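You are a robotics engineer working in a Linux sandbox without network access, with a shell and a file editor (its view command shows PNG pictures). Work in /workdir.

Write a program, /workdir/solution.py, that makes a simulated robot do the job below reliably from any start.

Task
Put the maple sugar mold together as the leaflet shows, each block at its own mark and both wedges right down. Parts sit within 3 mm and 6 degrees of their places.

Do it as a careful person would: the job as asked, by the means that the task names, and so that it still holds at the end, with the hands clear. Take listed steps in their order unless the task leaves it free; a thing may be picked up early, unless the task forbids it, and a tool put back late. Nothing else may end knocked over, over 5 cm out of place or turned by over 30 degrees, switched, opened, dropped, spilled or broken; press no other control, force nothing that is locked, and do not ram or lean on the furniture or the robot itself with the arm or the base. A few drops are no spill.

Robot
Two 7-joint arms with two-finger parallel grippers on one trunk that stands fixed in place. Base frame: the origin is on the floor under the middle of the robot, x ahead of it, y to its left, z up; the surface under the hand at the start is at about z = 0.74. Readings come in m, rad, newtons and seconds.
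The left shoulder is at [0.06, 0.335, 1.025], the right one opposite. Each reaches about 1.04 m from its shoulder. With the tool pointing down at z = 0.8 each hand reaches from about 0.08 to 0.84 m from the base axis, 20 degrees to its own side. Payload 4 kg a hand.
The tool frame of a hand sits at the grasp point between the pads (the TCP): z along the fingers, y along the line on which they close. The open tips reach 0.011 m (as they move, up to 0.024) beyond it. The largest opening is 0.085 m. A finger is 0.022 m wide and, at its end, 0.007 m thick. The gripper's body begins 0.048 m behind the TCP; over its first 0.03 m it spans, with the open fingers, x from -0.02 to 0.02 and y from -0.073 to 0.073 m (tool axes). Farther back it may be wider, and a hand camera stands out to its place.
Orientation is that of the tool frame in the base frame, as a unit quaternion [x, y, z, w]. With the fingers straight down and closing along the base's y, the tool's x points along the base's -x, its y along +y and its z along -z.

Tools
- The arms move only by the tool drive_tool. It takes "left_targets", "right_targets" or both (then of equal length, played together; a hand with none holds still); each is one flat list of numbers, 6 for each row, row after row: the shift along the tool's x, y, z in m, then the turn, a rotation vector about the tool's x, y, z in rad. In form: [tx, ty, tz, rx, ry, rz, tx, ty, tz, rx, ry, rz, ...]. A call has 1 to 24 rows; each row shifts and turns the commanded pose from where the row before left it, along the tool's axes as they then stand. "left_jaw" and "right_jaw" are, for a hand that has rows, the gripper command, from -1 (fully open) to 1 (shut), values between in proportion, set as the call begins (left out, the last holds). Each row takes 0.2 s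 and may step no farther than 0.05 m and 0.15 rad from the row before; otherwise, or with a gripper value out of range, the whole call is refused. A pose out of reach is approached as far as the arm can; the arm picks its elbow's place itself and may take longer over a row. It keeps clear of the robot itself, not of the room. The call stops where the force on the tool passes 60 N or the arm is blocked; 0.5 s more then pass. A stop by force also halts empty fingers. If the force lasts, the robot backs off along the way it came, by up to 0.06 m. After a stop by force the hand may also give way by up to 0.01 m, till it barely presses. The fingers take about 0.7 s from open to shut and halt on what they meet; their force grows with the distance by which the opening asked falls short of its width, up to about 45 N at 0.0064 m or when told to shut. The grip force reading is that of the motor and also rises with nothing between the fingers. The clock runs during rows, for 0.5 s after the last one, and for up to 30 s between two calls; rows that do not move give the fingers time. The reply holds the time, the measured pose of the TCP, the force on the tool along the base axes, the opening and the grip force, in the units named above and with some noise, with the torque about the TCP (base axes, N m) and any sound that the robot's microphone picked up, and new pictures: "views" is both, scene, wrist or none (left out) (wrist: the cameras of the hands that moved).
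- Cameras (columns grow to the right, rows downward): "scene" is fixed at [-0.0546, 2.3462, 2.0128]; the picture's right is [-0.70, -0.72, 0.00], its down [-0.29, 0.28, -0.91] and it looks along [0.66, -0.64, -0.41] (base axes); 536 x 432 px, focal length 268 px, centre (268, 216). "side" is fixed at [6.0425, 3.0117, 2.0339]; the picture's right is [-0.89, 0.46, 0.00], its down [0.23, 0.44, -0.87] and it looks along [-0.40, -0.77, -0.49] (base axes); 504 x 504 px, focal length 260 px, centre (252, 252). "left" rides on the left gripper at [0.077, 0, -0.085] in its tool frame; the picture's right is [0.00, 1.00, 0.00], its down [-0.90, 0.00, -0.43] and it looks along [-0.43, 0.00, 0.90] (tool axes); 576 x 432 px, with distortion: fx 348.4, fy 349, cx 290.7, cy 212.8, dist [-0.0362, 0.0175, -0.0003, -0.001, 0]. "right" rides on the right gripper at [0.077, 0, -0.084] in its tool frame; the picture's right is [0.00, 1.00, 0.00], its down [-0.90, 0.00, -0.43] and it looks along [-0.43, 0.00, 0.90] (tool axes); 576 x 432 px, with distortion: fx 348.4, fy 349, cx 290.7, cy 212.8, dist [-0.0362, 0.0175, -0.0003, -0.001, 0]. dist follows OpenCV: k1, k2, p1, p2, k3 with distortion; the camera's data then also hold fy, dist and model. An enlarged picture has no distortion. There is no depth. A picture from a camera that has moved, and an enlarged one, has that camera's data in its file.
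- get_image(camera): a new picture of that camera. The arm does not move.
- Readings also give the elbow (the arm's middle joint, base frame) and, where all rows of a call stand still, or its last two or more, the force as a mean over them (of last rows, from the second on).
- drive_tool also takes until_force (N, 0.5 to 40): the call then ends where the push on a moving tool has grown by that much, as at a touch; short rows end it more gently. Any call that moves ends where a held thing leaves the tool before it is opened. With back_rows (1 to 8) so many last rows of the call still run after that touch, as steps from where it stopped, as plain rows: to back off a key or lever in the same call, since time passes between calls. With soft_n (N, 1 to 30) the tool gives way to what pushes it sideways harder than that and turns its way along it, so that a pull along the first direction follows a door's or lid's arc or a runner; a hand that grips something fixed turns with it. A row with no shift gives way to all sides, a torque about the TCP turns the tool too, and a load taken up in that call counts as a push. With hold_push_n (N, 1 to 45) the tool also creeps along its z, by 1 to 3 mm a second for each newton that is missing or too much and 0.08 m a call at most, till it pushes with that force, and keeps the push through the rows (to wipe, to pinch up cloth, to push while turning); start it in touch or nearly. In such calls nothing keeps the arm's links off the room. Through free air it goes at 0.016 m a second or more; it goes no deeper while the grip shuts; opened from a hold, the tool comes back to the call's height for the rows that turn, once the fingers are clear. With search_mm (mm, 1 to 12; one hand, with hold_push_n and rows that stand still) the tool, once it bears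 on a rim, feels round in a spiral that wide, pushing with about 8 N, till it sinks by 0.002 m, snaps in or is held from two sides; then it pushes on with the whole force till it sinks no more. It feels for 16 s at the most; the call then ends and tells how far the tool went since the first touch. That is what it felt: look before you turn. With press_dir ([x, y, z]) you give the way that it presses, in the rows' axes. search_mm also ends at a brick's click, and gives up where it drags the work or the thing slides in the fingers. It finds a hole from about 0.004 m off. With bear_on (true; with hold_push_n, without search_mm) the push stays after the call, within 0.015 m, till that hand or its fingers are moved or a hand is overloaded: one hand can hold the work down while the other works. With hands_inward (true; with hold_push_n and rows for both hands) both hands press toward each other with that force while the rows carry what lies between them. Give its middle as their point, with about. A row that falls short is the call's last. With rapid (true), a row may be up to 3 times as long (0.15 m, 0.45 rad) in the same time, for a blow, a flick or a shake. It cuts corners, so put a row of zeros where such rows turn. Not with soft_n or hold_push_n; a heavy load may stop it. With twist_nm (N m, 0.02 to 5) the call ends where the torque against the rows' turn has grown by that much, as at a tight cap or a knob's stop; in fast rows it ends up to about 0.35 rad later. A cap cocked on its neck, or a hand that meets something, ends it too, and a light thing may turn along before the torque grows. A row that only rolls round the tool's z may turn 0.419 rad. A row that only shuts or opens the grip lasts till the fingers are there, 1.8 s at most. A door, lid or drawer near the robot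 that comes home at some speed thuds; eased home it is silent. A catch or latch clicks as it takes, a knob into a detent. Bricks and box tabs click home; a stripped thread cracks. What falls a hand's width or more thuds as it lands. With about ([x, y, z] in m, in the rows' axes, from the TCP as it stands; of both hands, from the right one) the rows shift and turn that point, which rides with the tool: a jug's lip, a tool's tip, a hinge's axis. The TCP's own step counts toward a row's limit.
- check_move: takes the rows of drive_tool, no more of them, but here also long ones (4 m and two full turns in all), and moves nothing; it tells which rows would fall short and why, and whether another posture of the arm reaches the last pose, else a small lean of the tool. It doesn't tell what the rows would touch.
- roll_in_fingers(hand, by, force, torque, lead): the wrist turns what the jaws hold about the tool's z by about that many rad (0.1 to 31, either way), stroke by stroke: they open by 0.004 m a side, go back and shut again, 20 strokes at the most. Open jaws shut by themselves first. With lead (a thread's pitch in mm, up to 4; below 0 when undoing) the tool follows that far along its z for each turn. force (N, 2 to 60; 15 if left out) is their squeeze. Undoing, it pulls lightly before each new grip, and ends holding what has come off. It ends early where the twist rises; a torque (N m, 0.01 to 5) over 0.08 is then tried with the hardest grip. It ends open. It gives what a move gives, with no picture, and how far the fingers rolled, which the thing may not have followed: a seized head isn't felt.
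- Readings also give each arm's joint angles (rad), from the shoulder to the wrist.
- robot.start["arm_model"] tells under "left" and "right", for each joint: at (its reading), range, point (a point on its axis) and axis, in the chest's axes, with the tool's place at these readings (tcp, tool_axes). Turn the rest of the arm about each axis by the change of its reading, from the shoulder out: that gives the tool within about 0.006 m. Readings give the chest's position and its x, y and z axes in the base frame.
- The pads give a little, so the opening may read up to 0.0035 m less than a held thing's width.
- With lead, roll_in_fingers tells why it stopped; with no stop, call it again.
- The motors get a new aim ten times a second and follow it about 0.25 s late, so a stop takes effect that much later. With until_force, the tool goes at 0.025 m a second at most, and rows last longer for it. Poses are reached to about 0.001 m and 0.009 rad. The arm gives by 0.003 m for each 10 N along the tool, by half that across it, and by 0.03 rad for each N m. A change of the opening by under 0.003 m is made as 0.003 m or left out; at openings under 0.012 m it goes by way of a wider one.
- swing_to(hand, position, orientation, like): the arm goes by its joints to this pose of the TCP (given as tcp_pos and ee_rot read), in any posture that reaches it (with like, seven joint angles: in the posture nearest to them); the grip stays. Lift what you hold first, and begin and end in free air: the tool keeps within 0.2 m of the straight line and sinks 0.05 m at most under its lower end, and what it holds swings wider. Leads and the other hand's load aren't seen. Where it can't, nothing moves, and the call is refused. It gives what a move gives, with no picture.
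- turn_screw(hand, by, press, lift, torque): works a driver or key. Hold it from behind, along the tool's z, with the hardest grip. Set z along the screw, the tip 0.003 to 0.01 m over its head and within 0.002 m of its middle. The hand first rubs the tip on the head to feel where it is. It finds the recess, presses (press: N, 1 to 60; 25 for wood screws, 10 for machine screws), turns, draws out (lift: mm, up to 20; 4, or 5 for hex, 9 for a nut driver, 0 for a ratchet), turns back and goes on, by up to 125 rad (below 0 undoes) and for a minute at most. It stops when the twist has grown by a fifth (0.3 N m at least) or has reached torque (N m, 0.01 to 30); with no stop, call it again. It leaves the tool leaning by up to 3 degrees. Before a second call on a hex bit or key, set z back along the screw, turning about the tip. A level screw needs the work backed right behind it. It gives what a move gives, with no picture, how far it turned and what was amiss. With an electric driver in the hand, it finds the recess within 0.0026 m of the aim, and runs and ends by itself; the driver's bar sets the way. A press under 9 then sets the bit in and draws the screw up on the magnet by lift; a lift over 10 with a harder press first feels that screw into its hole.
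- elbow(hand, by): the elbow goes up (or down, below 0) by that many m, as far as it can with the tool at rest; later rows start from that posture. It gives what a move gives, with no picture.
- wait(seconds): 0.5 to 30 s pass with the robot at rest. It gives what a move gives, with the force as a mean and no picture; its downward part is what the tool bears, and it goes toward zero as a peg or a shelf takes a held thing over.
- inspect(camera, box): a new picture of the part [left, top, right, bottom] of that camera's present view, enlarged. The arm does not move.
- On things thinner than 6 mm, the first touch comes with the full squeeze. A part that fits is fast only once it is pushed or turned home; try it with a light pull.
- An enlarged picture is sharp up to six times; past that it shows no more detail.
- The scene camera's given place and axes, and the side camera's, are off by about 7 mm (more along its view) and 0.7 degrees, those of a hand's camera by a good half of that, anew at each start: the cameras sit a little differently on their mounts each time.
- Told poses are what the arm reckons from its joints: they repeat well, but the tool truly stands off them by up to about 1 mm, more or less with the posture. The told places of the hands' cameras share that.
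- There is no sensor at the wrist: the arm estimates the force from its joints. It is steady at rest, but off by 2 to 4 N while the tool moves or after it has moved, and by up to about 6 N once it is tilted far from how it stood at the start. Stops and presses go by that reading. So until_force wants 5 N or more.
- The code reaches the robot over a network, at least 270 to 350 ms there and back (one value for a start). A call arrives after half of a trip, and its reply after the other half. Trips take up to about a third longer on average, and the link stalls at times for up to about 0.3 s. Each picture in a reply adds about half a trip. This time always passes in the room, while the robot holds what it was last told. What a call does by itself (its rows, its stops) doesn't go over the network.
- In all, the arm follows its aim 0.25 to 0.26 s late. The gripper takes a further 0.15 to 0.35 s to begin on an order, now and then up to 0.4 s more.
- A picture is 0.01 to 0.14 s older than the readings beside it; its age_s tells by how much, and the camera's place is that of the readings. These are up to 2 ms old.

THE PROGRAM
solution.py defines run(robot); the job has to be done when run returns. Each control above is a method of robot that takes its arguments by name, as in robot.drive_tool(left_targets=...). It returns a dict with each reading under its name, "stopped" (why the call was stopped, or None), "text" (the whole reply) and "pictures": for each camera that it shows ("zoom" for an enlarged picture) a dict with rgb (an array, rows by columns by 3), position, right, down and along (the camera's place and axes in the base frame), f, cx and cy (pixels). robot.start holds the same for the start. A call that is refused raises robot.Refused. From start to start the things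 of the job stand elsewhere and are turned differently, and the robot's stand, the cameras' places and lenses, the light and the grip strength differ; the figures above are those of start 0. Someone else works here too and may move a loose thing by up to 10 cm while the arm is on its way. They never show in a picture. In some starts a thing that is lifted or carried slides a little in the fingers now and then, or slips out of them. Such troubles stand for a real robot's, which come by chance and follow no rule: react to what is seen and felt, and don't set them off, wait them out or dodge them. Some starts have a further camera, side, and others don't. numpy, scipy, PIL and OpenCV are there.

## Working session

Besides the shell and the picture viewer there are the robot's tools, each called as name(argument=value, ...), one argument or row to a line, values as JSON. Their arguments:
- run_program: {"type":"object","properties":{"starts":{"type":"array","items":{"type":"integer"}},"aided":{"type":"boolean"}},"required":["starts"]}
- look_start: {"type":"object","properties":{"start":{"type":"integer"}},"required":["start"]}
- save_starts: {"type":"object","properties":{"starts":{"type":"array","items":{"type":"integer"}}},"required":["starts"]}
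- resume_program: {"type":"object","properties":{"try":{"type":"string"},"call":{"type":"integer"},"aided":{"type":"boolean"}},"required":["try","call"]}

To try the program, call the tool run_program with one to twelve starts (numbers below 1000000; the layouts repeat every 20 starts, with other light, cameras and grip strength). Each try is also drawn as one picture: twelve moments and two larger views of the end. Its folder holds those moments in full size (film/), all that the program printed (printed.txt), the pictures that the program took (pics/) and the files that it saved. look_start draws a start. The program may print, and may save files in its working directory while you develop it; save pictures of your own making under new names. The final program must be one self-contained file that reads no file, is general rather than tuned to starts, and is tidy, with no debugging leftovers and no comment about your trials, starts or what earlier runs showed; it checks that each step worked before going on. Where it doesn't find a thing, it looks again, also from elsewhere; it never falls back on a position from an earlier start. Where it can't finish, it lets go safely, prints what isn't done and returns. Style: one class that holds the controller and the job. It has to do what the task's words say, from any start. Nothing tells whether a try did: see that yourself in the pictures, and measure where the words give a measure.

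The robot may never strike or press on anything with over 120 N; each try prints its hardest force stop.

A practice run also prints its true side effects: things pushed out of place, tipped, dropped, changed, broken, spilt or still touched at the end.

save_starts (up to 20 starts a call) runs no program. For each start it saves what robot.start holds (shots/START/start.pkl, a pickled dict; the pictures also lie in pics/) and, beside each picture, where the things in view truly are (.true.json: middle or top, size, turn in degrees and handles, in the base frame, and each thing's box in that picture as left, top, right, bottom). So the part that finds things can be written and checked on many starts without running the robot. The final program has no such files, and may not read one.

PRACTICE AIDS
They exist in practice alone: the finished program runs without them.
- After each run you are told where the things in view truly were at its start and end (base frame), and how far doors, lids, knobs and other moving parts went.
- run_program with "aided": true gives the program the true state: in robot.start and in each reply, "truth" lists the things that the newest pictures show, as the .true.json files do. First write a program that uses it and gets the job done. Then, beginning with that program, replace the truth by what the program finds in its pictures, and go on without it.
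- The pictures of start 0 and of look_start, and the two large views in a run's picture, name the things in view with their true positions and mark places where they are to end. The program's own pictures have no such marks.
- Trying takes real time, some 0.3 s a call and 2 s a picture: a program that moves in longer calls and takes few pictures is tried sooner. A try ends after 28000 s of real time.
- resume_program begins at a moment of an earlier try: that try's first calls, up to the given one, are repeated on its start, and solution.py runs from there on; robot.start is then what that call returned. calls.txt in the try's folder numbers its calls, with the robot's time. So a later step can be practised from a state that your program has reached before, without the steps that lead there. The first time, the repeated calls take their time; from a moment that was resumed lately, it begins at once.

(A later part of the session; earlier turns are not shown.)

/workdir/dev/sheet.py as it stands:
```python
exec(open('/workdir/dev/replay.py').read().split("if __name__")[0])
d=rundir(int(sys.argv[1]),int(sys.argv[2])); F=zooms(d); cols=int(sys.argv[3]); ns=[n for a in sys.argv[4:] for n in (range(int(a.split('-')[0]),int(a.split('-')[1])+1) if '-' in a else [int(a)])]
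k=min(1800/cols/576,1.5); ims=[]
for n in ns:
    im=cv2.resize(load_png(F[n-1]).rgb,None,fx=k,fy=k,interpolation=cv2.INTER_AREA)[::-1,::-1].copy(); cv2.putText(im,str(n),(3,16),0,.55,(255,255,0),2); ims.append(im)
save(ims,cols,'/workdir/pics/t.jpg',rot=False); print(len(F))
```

```bash
cd /workdir && grep -n "    def " src/e_job.py | awk -F'def ' '{split($2,a,"("); split($1,b,":"); printf "%s:%s ", b[1], a[1]}'; echo; cat dev/replay.py; ls shots | tr '\n' ' '
```

```text
27:__init__ 42:base 45:add 48:forget 51:at_seat 54:open_seats 59:mold 62:mold_shape 66:loose 71:bodies 76:carried 80:hand_body 83:missing 87:all_known 91:move_mold 97:seat_pose 103:offset_from 110:sits_in 114:started_part 123:room_for_hand 130:room_for_part 133:room_at 139:room_to_edge 145:note 151:gap 154:check_holds 164:drive 178:is_near 182:follow_aim 188:set_gap 191:settle 198:feel_toward 203:feel_round 209:spins 218:can_follow 227:can_work_at 234:clear_ways 238:room 241:aloft 261:try_travel 270:travel 274:back_off 280:park 293:unwind 302:camera_pose 306:picture 318:viewpoint 323:look_from 333:survey 349:look_round 363:take_stock 365:search_space 369:in_view 395:seek_missing 407:set_up 416:find_mold 427:mark_seated 430:fit_in_seat 434:left_its_seat 443:see_thing 456:see_held 461:merit 476:see_mold 500:pick_station 503:seat_stations 508:table_stations 520:options 528:plans_with 542:make_room 565:choose 585:plan_draw 600:plan_pass 631:meeting_pose 653:hover_over 660:close_on 677:grasp 687:lift 695:let_go 700:fetch 722:draw_clear 734:deliver 748:hand_over 762:put_down 774:lay_down 779:sight 784:insert 788:tool_for 791:passed 821:set_in 830:press_home 836:on_top 848:check_seat 861:base_strain 870:draw_base_near 876:clear 879:somewhere 897:slide_base 911:recover 929:check_whole 935:advance 956:clear_hands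 964:build 
exec(open('/workdir/dev/common.py').read())
def zooms(d): return sorted(glob.glob(d+'/pics/*_zoom.png'),key=lambda f:int(os.path.basename(f).split('_')[0]))
def fresh(s):
    start=pickle.load(open(f'/workdir/shots/{s}/start.pkl','rb'))
    job=MoldBuilder(Record(start=start)); job.park=lambda h:None; job.can_work_at=lambda *a:True
    return job
def as_view(job,f,hand,gap=.085):
    v=load_png(f); v.hand=hand; v.tool=v.told@inverse(job.told_mount[hand]); v.camera=v.tool@job.mount[hand]
    v.hand_bodies=[(hand_at(gap).jaws,v.tool)]; return v
def tell(job):
    print('missing',job.missing())
    for t in job.things: print('  ',t.kind,apply(t.pose,t.shape.middle)*1e3,Rotation.from_matrix(t.pose[:3,:3]).as_euler('ZYX',True).round(0),t.seat.name if t.seat else '')
if __name__=='__main__':
    job=fresh(202); F=zooms('/workdir/runs/032_start202')
    for i,f in enumerate(F[:24]): print(i+1,os.path.basename(f),load_png(f).told[:3,3])
    hands=['right']*5+['left']*5+['right']*6+['left']*6
    V=[as_view(job,f,h) for f,h in zip(F[:10],hands)]
    hull=table_outline(V,job.table); job.outline,job.left_edge=hull.equations,hull.max_bound[1]
    job.take_stock(V,(.2,-.72),(1.05,.72),.02); tell(job)
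    V+=[as_view(job,f,h) for f,h in zip(F[10:22],hands[10:])]
    job.take_stock(V,(.2,-.72),(1.05,.72),.02); tell(job)
    for t in job.things: del t.shape
    pickle.dump(({k:v for k,v in vars(job).items() if k not in('robot','readings','park','can_work_at')},0,0),open('/workdir/dev/s202.pkl','wb'))
    for t in layout(202): print(t['name'],np.array(t['centre'])*1e3,t['yaw'])
0 1 10 100 101 102 103 104 105 106 107 108 109 11 110 111 112 113 114 115 116 117 118 12 13 14 15 16 17 18 19 2 202 214 217 218 28 3 4 5 6 7 8 9 
```

```bash
cd /workdir && sed -n '27,135p;300,582p' src/e_job.py
```

```text
    def __init__(self, robot):
        self.robot, self.tool = robot, {}
        self.note(robot.start)
        pictures = robot.start['pictures']
        self.told_mount = {hand: inverse(self.tool[hand]) @ self.camera_pose(pictures[hand]) for hand in HANDS}
        self.mount, self.picture_size = dict(self.told_mount), pictures['left']['rgb'].shape[:2]
        self.aim, self.held, self.active = dict(self.tool), dict.fromkeys(HANDS), 'right'
        self.things, self.steps = [], leaflet_steps()
        self.table, self.outline, self.left_edge = TABLE, None, np.inf
        self.mold_lost, self.base_moves, self.trouble_spot, self.setbacks = True, 0, None, 0
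        self.rng, self.done = np.random.default_rng(0), False

    # ------------------------------------------------------------ what is known

    @property
    def base(self):
        return next((thing for thing in self.things if thing.kind == 'base'), None)

    def add(self, kind, pose):
        self.things.append(Record(kind=kind, shape=SHAPES[kind], pose=pose, seat=None, passes=0))

    def forget(self, thing):
        self.things = [other for other in self.things if other is not thing]

    def at_seat(self, name):
        return next((thing for thing in self.things if thing.seat and thing.seat.name == name), None)

    def open_seats(self):
        """The empty seats of the first step that is not finished."""
        empty = ([seat for seat in step if not self.at_seat(seat.name)] for step in self.steps)
        return next(filter(None, empty), [])

    def mold(self):
        return [self.base, *(thing for thing in self.things if thing.seat)] if self.base else []

    def mold_shape(self):
        into = inverse(self.base.pose)
        return joined('mold', [(thing.shape, into @ thing.pose) for thing in self.mold()])

    def loose(self):
        """The things that are neither part of the mold nor in a hand."""
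        taken = (*self.mold(), *self.held.values())
        return [thing for thing in self.things if not any(thing is other for other in taken)]

    def bodies(self, *left_out):
        """Everything that stands on the table, as pairs of shape and pose."""
        return [(thing.shape, thing.pose) for thing in self.mold() + self.loose()
                if not any(thing is other for other in left_out)]

    def carried(self, hand):
        thing = self.held[hand]
        return [(thing.shape, thing.pose)] if thing else []

    def hand_body(self, hand):
        return [(hand_at(self.gap(hand)).whole, self.tool[hand])]

    def missing(self):
        counts = {kind: count - sum(thing.kind == kind for thing in self.things) for kind, count in STOCK.items()}
        return {kind: count for kind, count in counts.items() if count}

    def all_known(self):
        """Whether the mold and every part are accounted for."""
        return not self.mold_lost and set(self.missing()) <= set(FITTINGS)

    def move_mold(self, pose):
        """Notes a new pose of the base, and so of all that sits on it."""
        change = pose @ inverse(self.base.pose)
        for thing in self.mold():
            thing.pose = change @ thing.pose

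    def seat_pose(self, seat):
        """Where the seat is now, going by the parts that it fits into."""
        into, mates = inverse(self.base.pose), filter(None, map(self.at_seat, seat.mates))
        twists = [twist_between(seat.pose, into @ mate.pose @ inverse(mate.seat.pose) @ seat.pose) for mate in mates]
        return self.base.pose @ nudged(seat.pose, np.mean(twists or [np.zeros(6)], 0) * [1, seat.follow, 1, 1, 1, 1])

    def offset_from(self, seat, thing):
        """How far the thing's corners stand off the seat, along the base's axes, in the nearest of its like poses."""
        places = apply(self.seat_pose(seat), thing.shape.corners)
        offsets = [(apply(thing.pose @ same, thing.shape.corners) - places) @ self.base.pose[:3, :3]
                   for same in SYMMETRIES[thing.kind]]
        return min(offsets, key=lambda offset: np.abs(offset).sum())

    def sits_in(self, seat, thing):
        offset = self.offset_from(seat, thing)
        return offset[:, 2].mean() < 0.002 and np.abs(offset).max() < 0.004

    def started_part(self):
        """A loose part that stands in its seat and only wants pressing home, and that seat."""
        for thing, seat in itertools.product(self.loose(), self.open_seats()):
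            if seat.release and seat.kind == thing.kind:
                offset = np.abs(self.offset_from(seat, thing))
                if offset[:, :2].mean(0).max() < 0.005 and offset.max() < seat.release + 0.012:
                    return thing, seat
        return None

    def room_for_hand(self, pose, gap, others):
        """How far the hand keeps from the others, from the table, and from the bench at the table's left end."""
        hand = hand_at(gap).whole
        _, y, z = apply(pose, hand.frame).T
        bench = np.maximum(self.left_edge + BENCH_GAP - y, z - self.table - BENCH_HEIGHT).min()
        return min(room_around(hand, pose, others), z.min() - self.table, bench)

    def room_for_part(self, shape, pose, others):
        return min(room_around(shape, pose, others), apply(pose, shape.corners)[:, 2].min() - self.table)

    def room_at(self, hand, pose, gap):
        """How far the hand at this pose, and what it holds, keep from everything else."""
        thing, others = self.held[hand], self.bodies() + self.hand_body(OTHER[hand]) + self.carried(OTHER[hand])

    @staticmethod
    def camera_pose(picture):
        axes = np.array([picture['right'], picture['down'], picture['along']]).T
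        return pose_of(picture['position'], Rotation.from_matrix(axes).as_matrix())

    def picture(self, hand):
        """A picture from the hand at rest. The camera's told axes give the tool's turn finer than the readings do."""
        self.note(self.robot.wait(seconds=0.5))
        picture = self.robot.inspect(camera=hand, box=[0, 0, *self.picture_size[::-1]])['pictures']['zoom']
        tool = self.tool[hand]
        tool[:3, :3] = self.camera_pose(picture)[:3, :3] @ self.told_mount[hand][:3, :3].T
        self.check_holds()
        return Record(image=cv2.GaussianBlur(picture['rgb'].astype(np.float32), (0, 0), 0.7), shares=None,
                      hand=hand, tool=tool, hand_bodies=[(hand_at(self.gap(hand)).jaws, tool)],
                      camera=tool @ self.mount[hand], focal=picture['f'],
                      centre=np.array([picture['cx'], picture['cy']]) - 0.5)

    def viewpoint(self, hand, point, distance, yaw, lean):
        """The tool pose from which the hand's camera looks at the point."""
        camera = shift(*point) @ turn('z', yaw) @ turn('y', -lean) @ DOWN @ turn('z', np.pi / 2) @ shift(z=-distance)
        return camera @ inverse(self.mount[hand])

    def look_from(self, hand, poses):
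        """A list with the view from the first of the poses that the hand can get to; empty if it gets to none."""
        self.park(OTHER[hand])
        poses = [pose for pose in poses if self.room_for_hand(pose, WIDEST, self.bodies()) > 0.025]
        if not any(self.try_travel(hand, pose, None if self.held[hand] else WIDEST) for pose in poses[:8]):
            return []
        view = self.picture(hand)
        view.hand_bodies += self.carried(hand)
        return [view]

    def survey(self, views=()):
        """Looks over the table, from further places if need be, until every part is accounted for."""
        views, scatter = list(views), 0.015 * bool(self.setbacks)
        for hand in HANDS:
            self.park(hand)
        for stations in TOURS:
            for (hand, way), (x, y, distance, yaw, lean) in itertools.product(reversed(HANDS.items()), stations):
                aim = np.array([x, y * way, self.table]) + self.rng.normal(size=3) * (scatter, scatter, 0)
                views += self.look_from(hand, [self.viewpoint(hand, aim, distance, yaw * way * DEG, lean * DEG)])
            if not self.base:
                hull = table_outline(views, self.table)
                self.outline, self.left_edge = hull.equations, hull.max_bound[1]
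            self.take_stock(views, (0.2, -0.72), (1.05, 0.72), 0.02 + 0.04 * bool(self.setbacks))
            if self.all_known():
                return

    def look_round(self, spot):
        """Looks closely at a spot on the table from several sides, and takes stock there."""
        point, views = np.array([*spot[:2], self.table + 0.02]), []
        sides = (((-55, -40, -25), (28, 38)), ((25, 40), (8, 18, 28, 40)), ((70, 55, 40), (28, 38)))
        for hand in sorted(HANDS, key=lambda hand: np.linalg.norm(point - SHOULDER[hand]) + bool(self.held[hand]) / 4):
            ahead = np.arctan2(*(point - SHOULDER[hand])[1::-1])
            for swings, leans in sides if len(views) < 2 else ():
                poses = [self.viewpoint(hand, point, distance, ahead + swing * HANDS[hand] * DEG, lean * DEG)
                         for swing, lean, distance in itertools.product(swings, leans, (0.32, 0.27))]
                views += self.look_from(hand, [pose for pose in poses if strain(hand, pose) < 1.8])
        if views:
            self.take_stock(views, point[:2] - 0.22, point[:2] + 0.22, 0.07)
        return views

    def take_stock(self, views, low, high, headroom):
        """Checks the known things against the views, and searches them for the rest between two corners."""
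        def search_space():
            floor, ceiling = self.table + 0.002, self.table + 0.07 + headroom
            return colour_space(views, (*low, floor), (*high, ceiling), headroom, self.outline)

        def in_view(shape, pose):
            return sum(share_in_view(view, shape, pose) for view in views) > 1.5

        space = search_space()
        if not self.base:
            for pose in find(views, space, SHAPES['base'], 1, []):
                self.set_up(views, pose)
                space = search_space()
        elif self.mold_lost or in_view(self.base.shape, self.base.pose):
            self.find_mold(views, space)
        if self.mold_lost:
            return
        for thing in self.loose():
            if in_view(thing.shape, thing.pose):
                fit = best_fit(views, thing.shape, thing.pose, self.bodies(thing))
                if fit.merit > 0.6:
                    thing.pose = fit.pose
                elif thing.kind not in FITTINGS:
                    self.forget(thing)
        self.seek_missing(views, space)
        strays = [thing for thing in self.mold()[1:] if self.all_known() and self.left_its_seat(views, thing)]
        for thing in strays:
            self.forget(thing)
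        if strays:
            self.seek_missing(views, space)

    def seek_missing(self, views, space):
        """Searches the views for what is missing. A loose part that turns out to sit in a seat counts as set in."""
        for kind, count in self.missing().items():
            seats = [self.seat_pose(seat) for seat in self.open_seats() if seat.kind == kind]
            hints = [raised(pose, height) for pose in seats for height in (0, 0.012, 0.024)]
            for pose in find(views, space, SHAPES[kind], count, self.bodies(), hints):
                self.add(kind, pose)
        for seat in itertools.chain(*self.steps):
            for thing in self.loose():
                if seat.kind == thing.kind and not self.at_seat(seat.name) and self.sits_in(seat, thing):
                    self.mark_seated(thing, seat)

    def set_up(self, views, base):
        """Learns the cameras' true mounts from the views of the base, and the table's height and outline."""
        twists, base = calibrate(views, base, TABLE)
        self.mount = {hand: nudged(self.mount[hand], twists[hand]) for hand in HANDS}
        for view in views:
            view.camera = view.tool @ self.mount[view.hand]
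        self.add('base', base)
        self.table, self.mold_lost = base[2, 3], False

    def find_mold(self, views, space):
        """Finds the base with all that sits on it: where it was, or else anywhere in the space."""
        shape, others = self.mold_shape(), self.bodies(*self.mold())
        fits = [best_fit(views, shape, levelled(self.base.pose), others)]
        if fits[0].merit < 0.65:
            fits += [best_fit(views, shape, pose, others) for pose in find(views, space, shape, 1, others)]
        best = max(fits, key=lambda fit: fit.merit)
        self.mold_lost = best.merit < 0.5
        if not self.mold_lost:
            self.move_mold(best.pose)

    def mark_seated(self, thing, seat):
        thing.pose, thing.seat = self.seat_pose(seat), seat

    def fit_in_seat(self, views, thing, seat):
        spread = [0.001, 0.001, 0.003, 0.01, 0.01, 0.01]
        return fit_pose(views, thing.shape, self.seat_pose(seat), spread, self.bodies(thing))

    def left_its_seat(self, views, thing):
        """Whether the views show a seated part to be gone or displaced. Setbacks in a row make the test stricter."""
        fit = self.fit_in_seat(best_views(views, thing.shape, thing.pose, 3), thing, thing.seat)
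        shifted = np.abs(apply(fit.pose, thing.shape.middle) - apply(thing.pose, thing.shape.middle)).max() > 0.006
        return fit.count > 150 and (fit.support < 0.55 + 0.01 * self.setbacks or shifted)

    # ------------------------------------------------------------ close looks

    @staticmethod
    def see_thing(view, thing, slack, others):
        """Finds a thing again near where it was, and tells the turn by which it had been mistaken."""
        shape, depth = thing.shape, slack / 2 + 0.0005
        fits = [fit_pose([view], shape, thing.pose, [wide, wide, depth, 5 * depth, 5 * depth, 12 * wide], others)
                for wide in sorted({0.002, slack})]
        best, mistake = max(fits, key=lambda fit: fit.support), np.eye(4)
        if slack > 0.003:
            best, mistake = turned_right([view], shape, best, others)
        if best.support < 0.5:
            raise RuntimeError(f'the {thing.kind} is not where it was')
        thing.pose = best.pose
        return mistake

    def see_held(self, view, thing):
        """Measures how the thing lies in the fingers, searching ever farther if it has slid."""
        others, pads = self.bodies(), shift(z=tip_depth(thing.width) - 0.007)
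        best = kept = fit_pose([view], thing.shape, view.tool @ thing.grip, [0.0015] * 3 + [0.02] * 3, others)

        def merit(fit):
            return fit.support + 0.04 * (fit is kept) - min(0.6 * apart(kept.pose, fit.pose)[1], 0.2)

        for good, slides in ((0.8, itertools.product((0,), (0, 0.005), (0, -7, 7, -15, 15))),
                             (0.6, itertools.product((0, -0.008, 0.008), (0, 0.007, 0.014), range(-45, 46, 10)))):
            if best.support < good:
                guesses = (view.tool @ shift(x, 0, z) @ pads @ turn('y', angle * DEG) @ inverse(pads) @ thing.grip
                           for x, z, angle in slides)
                fits = [fit_pose([view], thing.shape, guess, [0.003] * 3 + [0.04] * 3, others) for guess in guesses]
                fits = [fit for fit in fits if fit.count > 0.5 * kept.count]
                best = max([best, *fits], key=merit)
        if best.support < 0.4:
            raise RuntimeError(f'the {thing.kind} cannot be made out in the hand')
        thing.pose, thing.grip = best.pose, inverse(view.tool) @ best.pose

    def see_mold(self, view, seat=None):
        """Finds the mold as a whole, and then the parts that the seat fits into."""
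        mold, whole, guess = self.mold(), self.mold_shape(), levelled(self.base.pose)
        others = self.bodies(*mold) + self.carried(view.hand)
        fit = fit_pose([view], whole, guess, [0.002] * 3 + [0.003, 0.003, 0.012], others)
        if fit.support < 0.7:
            wider = fit_pose([view], whole, guess, [0.006, 0.006, 0.002, 0.003, 0.003, 0.04], others)
            fit = max(fit, wider, key=lambda each: each.support)
        if fit.support < 0.45:
            raise RuntimeError('the mold is not where it was')
        self.move_mold(fit.pose)
        for mate in filter(None, map(self.at_seat, seat.mates if seat else ())):
            rest = self.bodies(mate) + self.carried(view.hand)
            play = 0.002 if mate.kind == 'yoke' else 0.0006
            spread = [play, play, 0.0002, 0.002, 0.002, 0.005]
            fit = fit_pose([view], mate.shape, self.seat_pose(mate.seat), spread, rest)
            if fit.support < 0.55 and fit.count > 100:
                raise RuntimeError(f'the {mate.seat.name} is out of its seat')
            mate.pose = fit.pose

    # ------------------------------------------------------------ planning
    # A station is a pose of a part at which a hand takes it or leaves it. A plan is a grasp that suits some stations.

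    @staticmethod
    def pick_station(pose):
        return Record(pose=pose, lift=0.6 * HOVER, plays=(0.011, 0.007, 0.004), margin=None, cost=0)

    def seat_stations(self, thing):
        return [Record(pose=self.seat_pose(seat) @ same, lift=seat.gates[0, 0] + 0.02, plays=(0.005, 0.003),
                       margin=None, cost=0, seat=seat, same=same)
                for seat in self.open_seats() if seat.kind == thing.kind for same in SYMMETRIES[thing.kind]]

    def table_stations(self, thing):
        """Random places on the table: the more upright, the lower and the nearer to the open seats, the better."""
        stations, goal = [], self.seat_pose(self.open_seats()[0]) if self.open_seats() else thing.pose
        for resting, _ in itertools.product(RESTINGS, range(250)):
            x, y, yaw = self.rng.uniform((0.32, -0.5, -np.pi), (0.72, 0.5, np.pi))
            corners = apply(resting, thing.shape.corners)
            pose = shift(x, y, self.table - corners[:, 2].min()) @ turn('z', yaw) @ resting
            cost = 3 * apart(pose, goal)[0] + 2 * (1 - resting[2, 2]) + 20 * np.ptp(corners[:, 2])
            if self.room_to_edge(thing.shape, pose) > 0.05:
                stations.append(Record(pose=pose, lift=0.03, plays=(0.006, 0.003), margin=0.03, cost=cost))
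        return stations

    def options(self, thing, *stations):
        """Plans for the thing that are within the arms' range at these stations. A held thing keeps its grasp."""
        hands = [hand for hand in HANDS if self.held[hand] is thing]
        if hands:
            grasps = Record(poses=inverse(thing.grip)[None], widths=[thing.width], costs=np.zeros(1))
            return self.plans_with(thing, grasps, hands, stations)
        return self.plans_with(thing, grasps_for(thing.kind), HANDS, stations)

    def plans_with(self, thing, grasps, hands, stations):
        """The easiest of these grasps for each hand. After setbacks, chance has a say so that others get tried."""
        plans = []
        for hand in hands:
            cost = grasps.costs + self.rng.random(len(grasps.costs)) * min(self.setbacks, 3) * 0.4
            for station in stations:
                tools = station.pose @ grasps.poses
                effort = (strain(hand, tools) + strain(hand, raised(tools, station.lift))) / 2 + station.cost
                cost = cost + np.where((tools[:, 2, 2] < -0.55) & (np.abs(tools[:, 2, 1]) < 0.55), effort, np.inf)
            plans += [Record(cost=cost[index], hand=hand, thing=thing, stations=stations, openings=None,
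                             grasp=grasps.poses[index], width=grasps.widths[index])
                      for index in np.argsort(cost)[:400] if np.isfinite(cost[index])]
        return plans

    def make_room(self, plan):
        """Chooses how far to open at each station. Tight room adds to the plan's cost, and none makes it infinite."""
        thing, others, plan.openings = plan.thing, self.bodies(plan.thing), []
        least = -0.001 if thing is self.held[plan.hand] else 0.001
        for hand in (hand_at(plan.width).unpadded, hand_at(plan.width + 0.008).whole):
            if room_around(hand, plan.grasp, [(thing.shape, np.eye(4))]) < 0.002 + least:
                plan.cost = np.inf
        for station in plan.stations:
            tool = station.pose @ plan.grasp
            if station.margin and room_around(thing.shape, station.pose, others) < station.margin:
                plan.cost = np.inf
            shut = self.room_for_hand(tool, plan.width, others) if np.isfinite(plan.cost) else -1
            if shut < least:
                plan.cost = np.inf
                return
            rooms = {play: min(shut, *(self.room_for_hand(tool @ shift(z=-back), plan.width + 2 * play, others)
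                                       for back in (0, 0.02)))
                     for play in station.plays if plan.width + 2 * play < WIDEST}
            play = max(rooms, key=lambda play: min(rooms[play], 0.004) + 0.3 * play)
            tight = 400 * max(0.0045 - rooms[play], 0) + 30 * (station.plays[0] - play)
            plan.cost += tight if rooms[play] >= least else np.inf
            plan.openings.append(plan.width + 2 * play)

    def choose(self, plans):
        """The cheapest plan that has room for the hand and that the arm can follow."""
        queue = [(plan.cost, index) for index, plan in enumerate(plans)]
        heapq.heapify(queue)
        asked = 0
        while queue and asked < 12:
            index = heapq.heappop(queue)[1]
            plan = plans[index]
            if plan.openings is None:
                self.make_room(plan)
                if np.isfinite(plan.cost):
                    heapq.heappush(queue, (plan.cost, index))
                continue
            self.park(OTHER[plan.hand])
            asked += 1
            tools = [(station.pose @ plan.grasp, station.lift) for station in plan.stations]
            if all(self.can_work_at(plan.hand, tool, raised(tool, lift)) for tool, lift in tools):
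                return plan
```

```bash
cd /workdir && sed -n '583,868p;909,955p' src/e_job.py
```

```text
        return None

    def plan_draw(self, thing):
        """A plan to slide the thing under the shut fingertips along a clear line, at whose end it can be gripped."""
        others, touches = self.bodies(thing), touches_on(thing.shape, thing.pose, self.rng)
        for angle in self.rng.permutation(24) * 15 * DEG:
            poses = [raised(thing.pose, step, turn('z', angle)[:3, 0]) for step in np.linspace(0, 0.045, 4)]
            rooms = [room_around(thing.shape, raised(pose, 0.004), others) for pose in poses]
            if min(rooms) < min(rooms[0], 0.003) - 0.001 or self.room_to_edge(thing.shape, poses[-1]) < 0.02:
                continue
            if self.choose(self.options(thing, self.pick_station(poses[-1]))):
                stations = [Record(pose=pose, lift=0.02, plays=(0,), margin=None, cost=0) for pose in poses]
                plan = self.choose(self.plans_with(thing, touches, HANDS, stations))
                if plan:
                    return plan
        return None

    def plan_pass(self, thing, givers):
        """One of the givers' plans, a plan of the other hand that suits a seat, and the thing's pose as they meet."""
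        takers = [plan for station in self.seat_stations(thing)
                  for plan in self.plans_with(thing, grasps_for(thing.kind), HANDS, [station])]
        if not givers or not takers:
            return None
        pairs = self.rng.integers((len(givers), len(takers)), size=(20000, 2))
        pairs = [(givers[one], takers[other]) for one, other in np.unique(pairs, axis=0)]
        pairs = [(giver, taker) for giver, taker in pairs if giver.hand != taker.hand]
        pairs.sort(key=lambda pair: pair[0].cost + pair[1].cost + 2 * self.rng.random())
        for hand in HANDS:
            if not self.held[hand]:
                self.park(hand)
        asked = 0
        for giver, taker in pairs[:4000]:
            if asked > 12 or not np.isfinite(giver.cost + taker.cost):
                continue
            giving, taking = (hand_at(plan.width + 0.014).whole for plan in (giver, taker))
            if room_around(giving, giver.grasp, [(taking, taker.grasp)], 0.011) < 0.01:
                continue
            for plan in (giver, taker):
                if plan.openings is None:
                    self.make_room(plan)
            meeting = self.meeting_pose(giver, taker) if np.isfinite(giver.cost + taker.cost) else None
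            if meeting is not None:
                asked += 1
                tools = [(plan.hand, meeting @ plan.grasp) for plan in (giver, taker)]
                if all(self.can_work_at(hand, tool, tool @ shift(z=-HOVER)) for hand, tool in tools):
                    return giver, taker, meeting
        return None

    def meeting_pose(self, giver, taker):
        """A pose in the air, low over free table, at which both hands hold the thing at ease."""
        shape, count, others = giver.thing.shape, 8000, self.bodies(giver.thing)
        poses = np.tile(np.eye(4), (count, 1, 1))
        poses[:, :3, :3] = Rotation.from_quat(self.rng.normal(size=(count, 4))).as_matrix()
        middles = self.rng.uniform((0.4, -0.25, self.table + 0.07), (0.66, 0.25, self.table + 0.2), (count, 3))
        poses[:, :3, 3] = middles - poses[:, :3, :3] @ shape.middle
        cost = 8 * middles[:, 2] + (np.abs(apply(inverse(self.base.pose), middles)[:, :2]) < (0.17, 0.1)).all(1)
        for plan in (giver, taker):
            tools = poses @ plan.grasp
            own_side = HANDS[plan.hand] * (wrist_from(plan.hand, tools) + SHOULDER[plan.hand] - middles)[:, 1]
            cost = cost + (strain(plan.hand, tools) + strain(plan.hand, tools @ shift(z=-HOVER))) / 2
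            cost = cost + 30 * np.maximum(0.14 - own_side, 0)
        for pose in poses[np.argsort(cost)[:min(40, np.isfinite(cost).sum())]]:
            rooms = [self.room_for_hand(pose @ plan.grasp @ shift(z=-back), plan.width + 0.014, others)
                     for plan in (giver, taker) for back in (0, HOVER)]
            if min(*rooms, self.room_for_part(shape, pose, others)) > 0.02:
                return pose
        return None

    # ------------------------------------------------------------ picking and placing

    def hover_over(self, plan, opening, others):
        """Goes to where the hand sees the thing between its open jaws, and tells the turn by which it was mistaken."""
        poses = [plan.thing.pose @ plan.grasp @ shift(z=-share * HOVER) for share in (1, 0.8, 0.6)]
        hover = next((pose for pose in poses if np.isfinite(strain(plan.hand, pose))), poses[-1])
        self.travel(plan.hand, hover, opening)
        return self.see_thing(self.picture(plan.hand), plan.thing, 0.006, others)

    def close_on(self, plan, others):
        """Lines the jaws up by sight, feels forward and shuts them on the thing."""
        hand, thing, opening = plan.hand, plan.thing, self.gap(plan.hand)
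        self.settle(hand, thing.pose @ plan.grasp @ shift(z=-0.03))
        self.see_thing(self.picture(hand), thing, 0.002, others)
        target = thing.pose @ plan.grasp
        self.settle(hand, target @ shift(z=-0.03))
        if self.feel_toward(hand, target, 9, 0.004) > 0.003:
            raise RuntimeError(f'the fingers met something on the way to the {thing.kind}')
        self.set_gap(hand, 0)
        if abs(self.gap(hand) - plan.width + 0.001) > 0.003:
            self.set_gap(hand, opening)
            raise RuntimeError(f'the jaws did not close on the {thing.kind} as they should')
        thing.grip = inverse(self.tool[hand]) @ target @ inverse(plan.grasp)
        thing.grip[1, 3] = inverse(plan.grasp)[1, 3]
        thing.width, thing.troubles, self.held[hand] = plan.width, 0, thing

    def grasp(self, plan):
        """Grips a thing that lies on the table. Tells False if a close look shows that the plan no longer suits it."""
        others, expected = self.bodies(plan.thing), plan.thing.pose
        self.hover_over(plan, plan.openings[0], others)
        distance, angle = apart(expected, plan.thing.pose)
        if distance > 0.005 or angle > 0.12:
            return False
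        self.close_on(plan, others)
        return True

    def lift(self, hand):
        """Lifts the held thing till it is free, and looks how it lies in the fingers."""
        thing, height = self.held[hand], 0.012
        while height < 0.1 and room_around(thing.shape, raised(thing.pose, height), self.bodies()) < 0.006:
            height += 0.006
        self.drive(hand, glide(self.aim[hand], raised(self.aim[hand], height), step=0.008))
        self.see_held(self.picture(hand), thing)

    def let_go(self, hand, gap):
        self.held[hand] = None
        self.set_gap(hand, gap)
        self.back_off(hand, 0.06)

    def fetch(self):
        """Picks up a part for an open seat: in a hold that suits the seat if there is one, else in any hold."""
        wanted = [thing for thing in self.loose() if self.seat_stations(thing)]
        if not wanted:
            raise RuntimeError(f'no part for the {self.open_seats()[0].name} is to be seen')
        mold = [(self.mold_shape(), self.base.pose)]
        wanted = [thing for thing in wanted if room_around(thing.shape, thing.pose, mold) < 0.004] or wanted
        plan = self.choose([plan for thing in wanted for station in self.seat_stations(thing)
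                            for plan in self.options(thing, self.pick_station(thing.pose), station)])
        for thing in wanted if not plan else ():
            picks = self.options(thing, self.pick_station(thing.pose))
            passing = self.plan_pass(thing, picks)
            plan = passing and self.choose([passing[0]]) or self.choose([pick for pick in picks if pick.cost < np.inf])
            if plan:
                break
        if not plan:
            self.trouble_spot = wanted[0].pose[:3, 3]
            self.draw_clear(wanted[0])
            raise RuntimeError(f'the {wanted[0].kind} could not be gripped where it lay')
        if self.grasp(plan):
            self.lift(plan.hand)

    def draw_clear(self, thing):
        """Presses the shut fingertips on a thing that is hemmed in, and draws it to where it can be gripped."""
        plan = self.plan_draw(thing)
        if plan:
            hand, start, end = plan.hand, thing.pose, plan.stations[-1].pose
            self.travel(hand, raised(start @ plan.grasp, 0.02), 0)
            self.feel_toward(hand, raised(start @ plan.grasp, -0.02), 6)
            way = glide(self.aim[hand], end @ inverse(start) @ self.aim[hand], step=0.004)
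            self.drive(hand, way, hold_push_n=7, press_dir=(-self.tool[hand][2, :3]).tolist())
            self.drive(hand, glide(self.aim[hand], raised(self.tool[hand], 0.03), step=0.01))
            thing.pose = end

    def deliver(self, hand):
        """Sets the held part into a seat. If the hold suits none, the other hand takes it, or it is put down."""
        thing = self.held[hand]
        if thing.troubles < 2:
            plan = self.choose([plan for station in self.seat_stations(thing) for plan in self.options(thing, station)])
            if plan:
                return self.set_in(plan)
            passing = thing.passes < 3 and self.plan_pass(thing, self.options(thing))
            if passing:
                thing.passes += 1
                return self.hand_over(*passing)
        self.put_down(hand)
        raise RuntimeError(f'the {thing.kind} had to be put down for a new hold')

    def hand_over(self, giver, taker, meeting):
        """Passes the held thing to the other hand in the air."""
        thing = giver.thing
        self.park(taker.hand)
        self.travel(giver.hand, meeting @ giver.grasp)
        self.see_held(self.picture(giver.hand), thing)
        others = self.bodies() + self.hand_body(giver.hand)
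        mistake = self.hover_over(taker, taker.width + 0.016, others)
        taker.grasp, thing.grip = inverse(mistake) @ taker.grasp, inverse(self.tool[giver.hand]) @ thing.pose
        self.close_on(taker, others)
        self.let_go(giver.hand, giver.width + 0.012)
        self.park(giver.hand)
        self.see_held(self.picture(taker.hand), thing)

    def put_down(self, hand):
        """Sets the held thing on a free part of the table."""
        thing = self.held[hand]
        plan = self.choose([plan for station in self.table_stations(thing) for plan in self.options(thing, station)])
        if not plan:
            raise RuntimeError(f'there is no place to put the {thing.kind} down')
        target = plan.stations[0].pose @ plan.grasp
        self.travel(hand, raised(target, 0.03))
        self.feel_toward(hand, raised(target, -0.006), 7, 0.004)
        self.let_go(hand, plan.openings[0])
        self.trouble_spot, thing.passes = thing.pose[:3, 3], 0

    def lay_down(self, hand):
        """Lowers the held thing where it is until it bears on something, and lets go."""
        self.feel_toward(hand, raised(self.aim[hand], self.table - self.aim[hand][2, 3]), 7, 0.005)
        self.let_go(hand, self.gap(hand) + 0.01)

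    def sight(self, hand, seat):
        view = self.picture(hand)
        self.see_held(view, self.held[hand])
        self.see_mold(view, seat)

    def insert(self, hand, seat):
        """Lowers the held part through the seat's gates, lining it up by sight at each and feeling its way down."""
        thing, (push, proud) = self.held[hand], FITS[seat.kind]

        def tool_for(height, x=0, y=0):
            return shift(*self.base.pose[:3, :3] @ (x, y, height)) @ self.seat_pose(seat) @ inverse(thing.grip)

        def passed(gate, floor):
            self.sight(hand, seat)
            heights = self.offset_from(seat, thing)[:, 2]
            limit = min(floor + 0.005, (floor + gate) / 2) if floor > 0 else proud
            return heights.mean() < limit and np.ptp(heights) < 0.004

        self.travel(hand, tool_for(seat.gates[0, 0] + 0.018, *seat.gates[0, 1:]))
        self.sight(hand, seat)
        floors = [*(seat.gates[1:, 0] + 0.004), seat.release or -0.002 - push / 4000]
        for (height, *aside), floor in zip(seat.gates, floors):
            first = height == seat.gates[0, 0]
            # A yoke soon tips under a wedge that misses its slot, so the wedge comes down slower and sways wider.
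            step, sway = (0.000125, 0.0017) if first and seat.kind == 'wedge' else (0.00025, 0.0011)
            for number in range(3):
                if number or first:
                    self.settle(hand, tool_for(height + 0.006, *aside))
                    self.sight(hand, seat)
                above, below = tool_for(height + 0.004, *aside), tool_for(height - 0.0041, *aside)
                self.settle(hand, above)
                way = swayed(glide(above, below, step=step), self.base.pose[:3, 0], sway + 0.0003 * number)
                self.drive(hand, way + glide(below, tool_for(floor, *aside), step=0.002), until_force=push)
                if passed(height, floor):
                    break
                if seat.kind not in ('yoke', 'wedge'):
                    self.feel_round(hand)
                    if passed(height, floor):
                        break
            else:
                raise RuntimeError(f'the {seat.name} does not go in')

    def set_in(self, plan):
        """Sets the held part into the plan's seat and lets go."""
        hand, thing, (station,) = plan.hand, plan.thing, plan.stations
        thing.grip, thing.pose = thing.grip @ station.same, thing.pose @ station.same
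        self.insert(hand, station.seat)
        self.let_go(hand, plan.openings[0])
        if not station.seat.release:
            self.check_seat(hand, thing, station.seat)

    def press_home(self, thing, seat):
        """Presses a part that stands in its seat right down with the shut fingertips."""
        plan = self.choose(self.options(thing, self.pick_station(thing.pose)))
        if not plan:
            raise RuntimeError(f'the {seat.name} cannot be reached')

        def on_top(height):
            top = apply(self.seat_pose(seat), (0, 0, thing.shape.high[2] + height))
            return pose_of(top, (thing.pose @ plan.grasp)[:3, :3]) @ shift(z=-tip_depth(0))

        self.travel(plan.hand, on_top(0.06), 0)
        self.see_mold(self.picture(plan.hand), seat)
        self.settle(plan.hand, on_top(seat.release + 0.012))
        self.feel_toward(plan.hand, on_top(-0.006), 15)
        self.back_off(plan.hand, 0.06)
        self.set_gap(plan.hand, 0.05)
        self.check_seat(plan.hand, thing, seat)

    def check_seat(self, hand, thing, seat):
        """Looks whether the part that was just let go sits in its seat, the right way round."""
        view = self.picture(hand)
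        self.see_mold(view, seat)
        fit, _ = turned_right([view], thing.shape, self.fit_in_seat([view], thing, seat), self.bodies(thing))
        seen = Record(kind=thing.kind, shape=thing.shape, pose=fit.pose)
        if fit.count < 50 or fit.support < 0.62 or not self.sits_in(seat, seen):
            raise RuntimeError(f'the {seat.name} does not sit right')
        self.mark_seated(thing, seat)
        self.setbacks = 0

    # ------------------------------------------------------------ the base

    def base_strain(self, pose):
        """How far the seats would lie beyond easy reach of the hands on their parts' sides, with the base so."""
        worst = 0.0
        for seat in itertools.chain(*self.steps):
            side = np.mean([thing.pose[1, 3] for thing in self.things if thing.kind == seat.kind] or [0])
            offset = (pose @ seat.pose)[:2, 3] - SHOULDER['left' if side > 0 else 'right'][:2]
            worst = max(worst, np.linalg.norm(offset) - 0.67)
        return worst
    # ------------------------------------------------------------ the whole job

    def recover(self):
        """Backs off from where something went wrong, and looks until everything is accounted for again.

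        When setbacks go on, the loose parts are all sought afresh.
        """
        spot, self.trouble_spot = self.trouble_spot, None
        for hand in (self.active, OTHER[self.active]):
            if self.tool[hand][2, 3] < self.table + 0.13 or self.room_at(hand, self.tool[hand], self.gap(hand)) < 0.02:
                self.back_off(hand, 0.06)
        self.unwind()
        views = self.look_round(spot) if self.base else []
        if self.setbacks in (4, 7, 10):
            for thing in self.loose():
                if thing.kind not in FITTINGS:
                    self.forget(thing)
        if not self.all_known():
            self.survey(views)

    def check_whole(self):
        """Looks over the finished mold from several sides. A part that is not in its seat leaves that seat open."""
        if not self.look_round(self.base.pose[:3, 3]):
            raise RuntimeError('the finished mold cannot be looked over')
        self.done = not self.mold_lost and not self.open_seats()

    def advance(self):
        """Does what the state of things calls for next."""
        if self.trouble_spot is not None:
            return self.recover()
        self.unwind()
        holders = [hand for hand in HANDS if self.held[hand]]
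        if self.mold_lost:
            self.survey()
            if self.mold_lost:
                raise RuntimeError('the base is not to be seen')
        elif holders:
            self.deliver(holders[0])
        elif not self.open_seats():
            self.check_whole()
        elif self.started_part():
            self.press_home(*self.started_part())
        elif len(self.mold()) == 1 and self.base_moves < 3 and self.base_strain(self.base.pose) > 0.015:
            self.draw_base_near()
        else:
            self.fetch()
```

save_starts(
  starts=[220],
)

```text
shots/220: start.pkl, pics/000_scene.true.json, pics/000_right.true.json, pics/000_left.true.json, pics/000_side.true.json
```

```bash
cd /workdir && python dev/sheet.py 41 220 6 1-24 && cat dev/common.py && f=$(ls runs/041_start220/pics/*zoom.json | head -1) && cat $f && grep -n "^RESTINGS" -A3 src/b_parts.py && cat dev/ed.py
```

```text
359
import sys,json,glob,pickle,os
src=''.join(open(f).read() for f in sorted(glob.glob('/workdir/src/[a-e]*.py')))
exec(src)
from PIL import Image
np.set_printoptions(precision=2,suppress=True,linewidth=170)
def view_from(p):
    cam=pose_of(p['position'],Rotation.from_matrix(np.array([p['right'],p['down'],p['along']]).T).as_matrix())
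    rgb=p['rgb']; c=np.array([p['cx'],p['cy']])-0.5
    if 'dist' in p:
        K=np.array([[p['f'],0,c[0]],[0,p['fy'],c[1]],[0,0,1]]); K2=K.copy(); K2[1,1]=p['f']
        rgb=cv2.undistort(rgb,K,np.array(p['dist']),None,K2)
    return Record(rgb=rgb,image=cv2.GaussianBlur(rgb.astype(np.float32),(0,0),0.7),camera=cam,told=cam,shares=None,focal=p['f'],centre=c,hand_bodies=[])
def load_pkl(f): return view_from(pickle.load(open(f,'rb'))[0])
def load_png(f):
    p=json.load(open(f[:-4]+'.json')); p['rgb']=np.array(Image.open(f).convert('RGB')); return view_from(p)
def overlay(view,bodies,k=2):
    im=cv2.resize(view.rgb,None,fx=k,fy=k,interpolation=cv2.INTER_CUBIC)
    for sh,po in bodies:
        P=apply(po,sh.points); ok=unobstructed(view,apply(po,sh.probes),list(bodies)+list(view.hand_bodies))&(np.einsum('nki,ni->nk',sh.normals,sh.points-apply(inverse(po),view.camera[:3,3])).prod(1)<=0)
        for u in project(view,P[ok]):
            if np.abs(u).max()<5000: cv2.circle(im,tuple(np.rint(((u+.5)*k-.5)*16).astype(int).tolist()),12,(0,255,255),-1,cv2.LINE_AA,4)
    return im
def save(ims,cols,out,rot=True):
    h=max(i.shape[0] for i in ims); w=max(i.shape[1] for i in ims)
    W=np.zeros((h*((len(ims)+cols-1)//cols),w*cols,3),np.uint8)
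    for i,im in enumerate(ims):
        if rot: im=im[::-1,::-1]
        W[(i//cols)*h:(i//cols)*h+im.shape[0],(i%cols)*w:(i%cols)*w+im.shape[1]]=im
    Image.fromarray(W).save(out,quality=90)
def P(x,y,z,yaw): return shift(x,y,z)@turn('z',yaw*DEG)
def rectify(view,plane,xs,ys,res=0.2):
    X,Y=np.meshgrid(np.arange(xs[0],xs[1],res),np.arange(ys[1],ys[0],-res))
    u=project(view,apply(plane,np.stack([X,Y,0*X],-1)*MM)).astype(np.float32)
    return cv2.remap(view.rgb,u,None,cv2.INTER_CUBIC)
def gridded(view,plane,xs,ys,res=0.2,g=10):
    im=rectify(view,plane,xs,ys,res); ov=im.copy()
    for x in np.arange(np.ceil(xs[0]/g)*g,xs[1],g):
        u=int(round((x-xs[0])/res)); cv2.line(ov,(u,0),(u,im.shape[0]),(0,255,255),1); cv2.putText(im,'%d'%x,(u+2,12),0,0.4,(255,255,255),1); cv2.putText(ov,'%d'%x,(u+2,12),0,0.4,(255,255,255),1)
    for y in np.arange(np.ceil(ys[0]/g)*g,ys[1],g):
        v=int(round((ys[1]-y)/res)); cv2.line(ov,(0,v),(im.shape[1],v),(0,255,255),1); cv2.putText(im,'%d'%y,(2,v-2),0,0.4,(255,255,255),1); cv2.putText(ov,'%d'%y,(2,v-2),0,0.4,(255,255,255),1)
    return cv2.addWeighted(im,.65,ov,.35,0)
from scipy.spatial import cKDTree
def dimfit(build,params,groups,iters=5,free=None,show=None,spread=[.004]*3+[.01]*3):
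    """groups: list of [views, pose, others]"""
    names=free or list(params)
    for it in range(iters):
        sh=build(**params); D=[]
        for n in names:
            s2=build(**{**params,n:params[n]+0.01}); d,i=cKDTree(np.c_[s2.points,np.abs(s2.directions)*1e-3]).query(np.c_[sh.points,np.abs(sh.directions)*1e-3]); dd=(s2.points[i]-sh.points)/0.01; dd[d>5e-5]=0; D.append(dd)
        D=np.stack(D,2); K=len(names); N=K+6*len(groups)
        A=[];b=[];w=[]
        for g,G in enumerate(groups):
            r=fit_pose(G[0],sh,G[1],spread,G[2] if len(G)>2 else (),search=it==0); G[1]=r.pose
            if it==iters-1: print(' support %.2f'%r.support,end='')
            for v in G[0]:
                ch,st,sl=edge_profiles(v,sh,r.pose,G[2] if len(G)>2 else (),8,5000)
                off,wt=nearest_edges(st,np.zeros(len(ch)))
                row=np.zeros((len(ch),N)); row[:,:K]=np.einsum('ni,nik->nk',sl[:,:3]@r.pose[:3,:3],D[ch]); row[:,K+6*g:K+6*g+6]=sl
                A.append(row);b.append(off);w.append(wt)
        A=np.vstack(A);b=np.concatenate(b);w=np.concatenate(w);x=np.zeros(N)
        pr=np.r_[np.ones(K)*0.5,np.tile(np.array(spread)**-2.,len(groups))]
        for wd in (3,2,1.5,1,1):
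            t=w/(1+((b-A@x)/wd)**2)**2; H=(A.T*t)@A+np.diag(pr); x=np.linalg.solve(H,A.T@(t*b))
        for i,n in enumerate(names): params[n]+=x[i]
        for g,G in enumerate(groups): G[1]=nudged(G[1],x[K+6*g:K+6*g+6])
    sd=np.sqrt(np.diag(np.linalg.inv(H)))
    print('\n',', '.join('%s %.2f(%.2f)'%(n,params[n],sd[i]) for i,n in enumerate(names)))
    return build(**params)
def L(r,*ns): return [load_pkl(glob.glob(f'/workdir/runs/{r:03d}_*/{n}.pkl')[0]) for n in ns]
def dataset(s):
    f=f'/workdir/runs/007_start{s}/views.pkl' if s else '/workdir/runs/006_start0/views.pkl'
    V=pickle.load(open(f,'rb'))[:11]; out=[]; truth=[]
    for p in V:
        v=view_from(p); v.hand=p['hand']; v.tool=p['tool']; v.gap=p['gap']; out.append(v)
        for t in p.get('truth') or []:
            if not any(t['name']==u['name'] and np.abs(np.subtract(t['centre'],u['centre'])).max()<.004 for u in truth): truth.append(t)
    return out,truth
NAMES={'mold base':'base','tree block':'tree','heart block':'heart','star block':'star','divider':'divider','mold side':'side','yoke':'yoke','wedge':'wedge','mold frame board':'frame board','mold print board':'print board'}
def truth_pose(t):
    sh=SHAPES[NAMES[t['name']]]
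    return P(*t['centre'],t['yaw'])@shift(*(-(sh.low+sh.high)/2))
STARTS=[0,2,4,6,7,10,14,16,17]
def reference():
    R=pickle.load(open('/workdir/dev/ref.pkl','rb'))
    H=make_shape("hand",smooth=hand_solids(.085)[:7],step=50)
    for V,_ in R.values():
        for v in V: v.image=cv2.GaussianBlur(v.rgb.astype(np.float32),(0,0),0.7); v.hand_bodies=[(H,v.tool)]; v.shares=None
    return R
def layout(s):
    T=[]
    for f in sorted(glob.glob(f'/workdir/shots/{s}/pics/*.true.json')):
        d=json.load(open(f)); d=d if isinstance(d,list) else d.get('things',d)
        for t in d:
            if 'centre' in t and not any(t['name']==u['name'] and np.abs(np.subtract(t['centre'],u['centre'])).max()<.004 for u in T): T.append(t)
    return T
def plan_image(bodies,label='',k=420):
    im=np.full((int(k*.95),int(k*1.3),3),255,np.uint8)
    uv=lambda p:np.c_[(0.65-p[:,1])*k,(1.1-p[:,0])*k].astype(np.int32)
    col={'base':(230,180,100),'side':(190,80,50),'yoke':(70,40,20),'wedge':(255,0,255),'divider':(200,140,0),'leaflet':(200,200,200),'tree':(0,160,0),'heart':(255,0,0),'star':(220,220,0)}
    for n,p in sorted(bodies,key=lambda b:'board' not in b[0]):
        for i,so in enumerate(SHAPES[n].solids):
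            h=cv2.convexHull(uv(apply(p,so))); cv2.fillConvexPoly(im,h,col.get(n,(150,180,220)))
            if n=='base' or 'board' in n: cv2.polylines(im,[h],True,(0,0,0))
    for g in (1,-1): cv2.circle(im,tuple(uv(np.array([[.06,.335*g]]))[0].tolist()),int(.70*k),(0,0,255))
    cv2.putText(im,label,(5,20),0,.7,(0,0,0),2); return im
def rundir(r,s): return (glob.glob(f'/workdir/runs/{r:03d}_start{s}') or glob.glob(f'/workdir/runs/{r:03d}_start{s}_*'))[0]
def runview(r,s,n):
    d=rundir(r,s); f=sorted(glob.glob(d+'/pics/*_zoom.png'),key=lambda f:int(os.path.basename(f).split('_')[0]))[n-1]; p=pickle.load(open(d+'/v%03d.pkl'%n,'rb'))
    rgb=np.array(Image.open(f).convert('RGB')); v=Record(rgb=rgb,shares=None,image=cv2.GaussianBlur(rgb.astype(np.float32),(0,0),0.7),**p)
    v.hand_bodies=[(hand_at(v.gap).jaws,v.tool)]; return v
{"position": [0.443, -0.3062, 1.1384], "right": [0.2082, 0.9781, -0.0003], "down": [0.9087, -0.1934, 0.3699], "along": [0.3617, -0.0772, -0.9291], "f": 341.8, "cx": 289.7, "cy": 214.8, "age_s": 0.07}90:RESTINGS = [turn(axis, angle * DEG) for axis, angle in zip('yyyxxy', (0, 90, -90, 90, -90, 180))]
91-
92-# The push in newtons with which a kind goes in, and how far in metres it may seem to stand proud in the hand.
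93-FITS = {'side': (10, 0.003), 'divider': (12, 0.006), 'yoke': (10, 0.0025), 'wedge': (8, 0.002),
def edit(f,*pairs):
    p='/workdir/'+f; s=open(p).read()
    for a,b in zip(pairs[::2],pairs[1::2]):
        assert s.count(a)==1,(s.count(a),a)
        s=s.replace(a,b)
    open(p,'w').write(s)
def method(name,new,f='src/e_job.py',indent='    '):
    import re
    p='/workdir/'+f; s=open(p).read()
    a=s.index('\n'+indent+'def '+name+'(')+1
    m=re.compile(r'\n\n+(?='+indent+r'[^ \n])|\n\n+(?=[^ \n])').search(s,a)
    b=m.start() if m else len(s.rstrip('\n'))
    s=s[:a]+new.strip('\n')+s[b:] if new.strip() else s[:a].rstrip('\n')+s[b:]
    open(p,'w').write(s)
def function(f,name,new): method(name,new,f,'')
```

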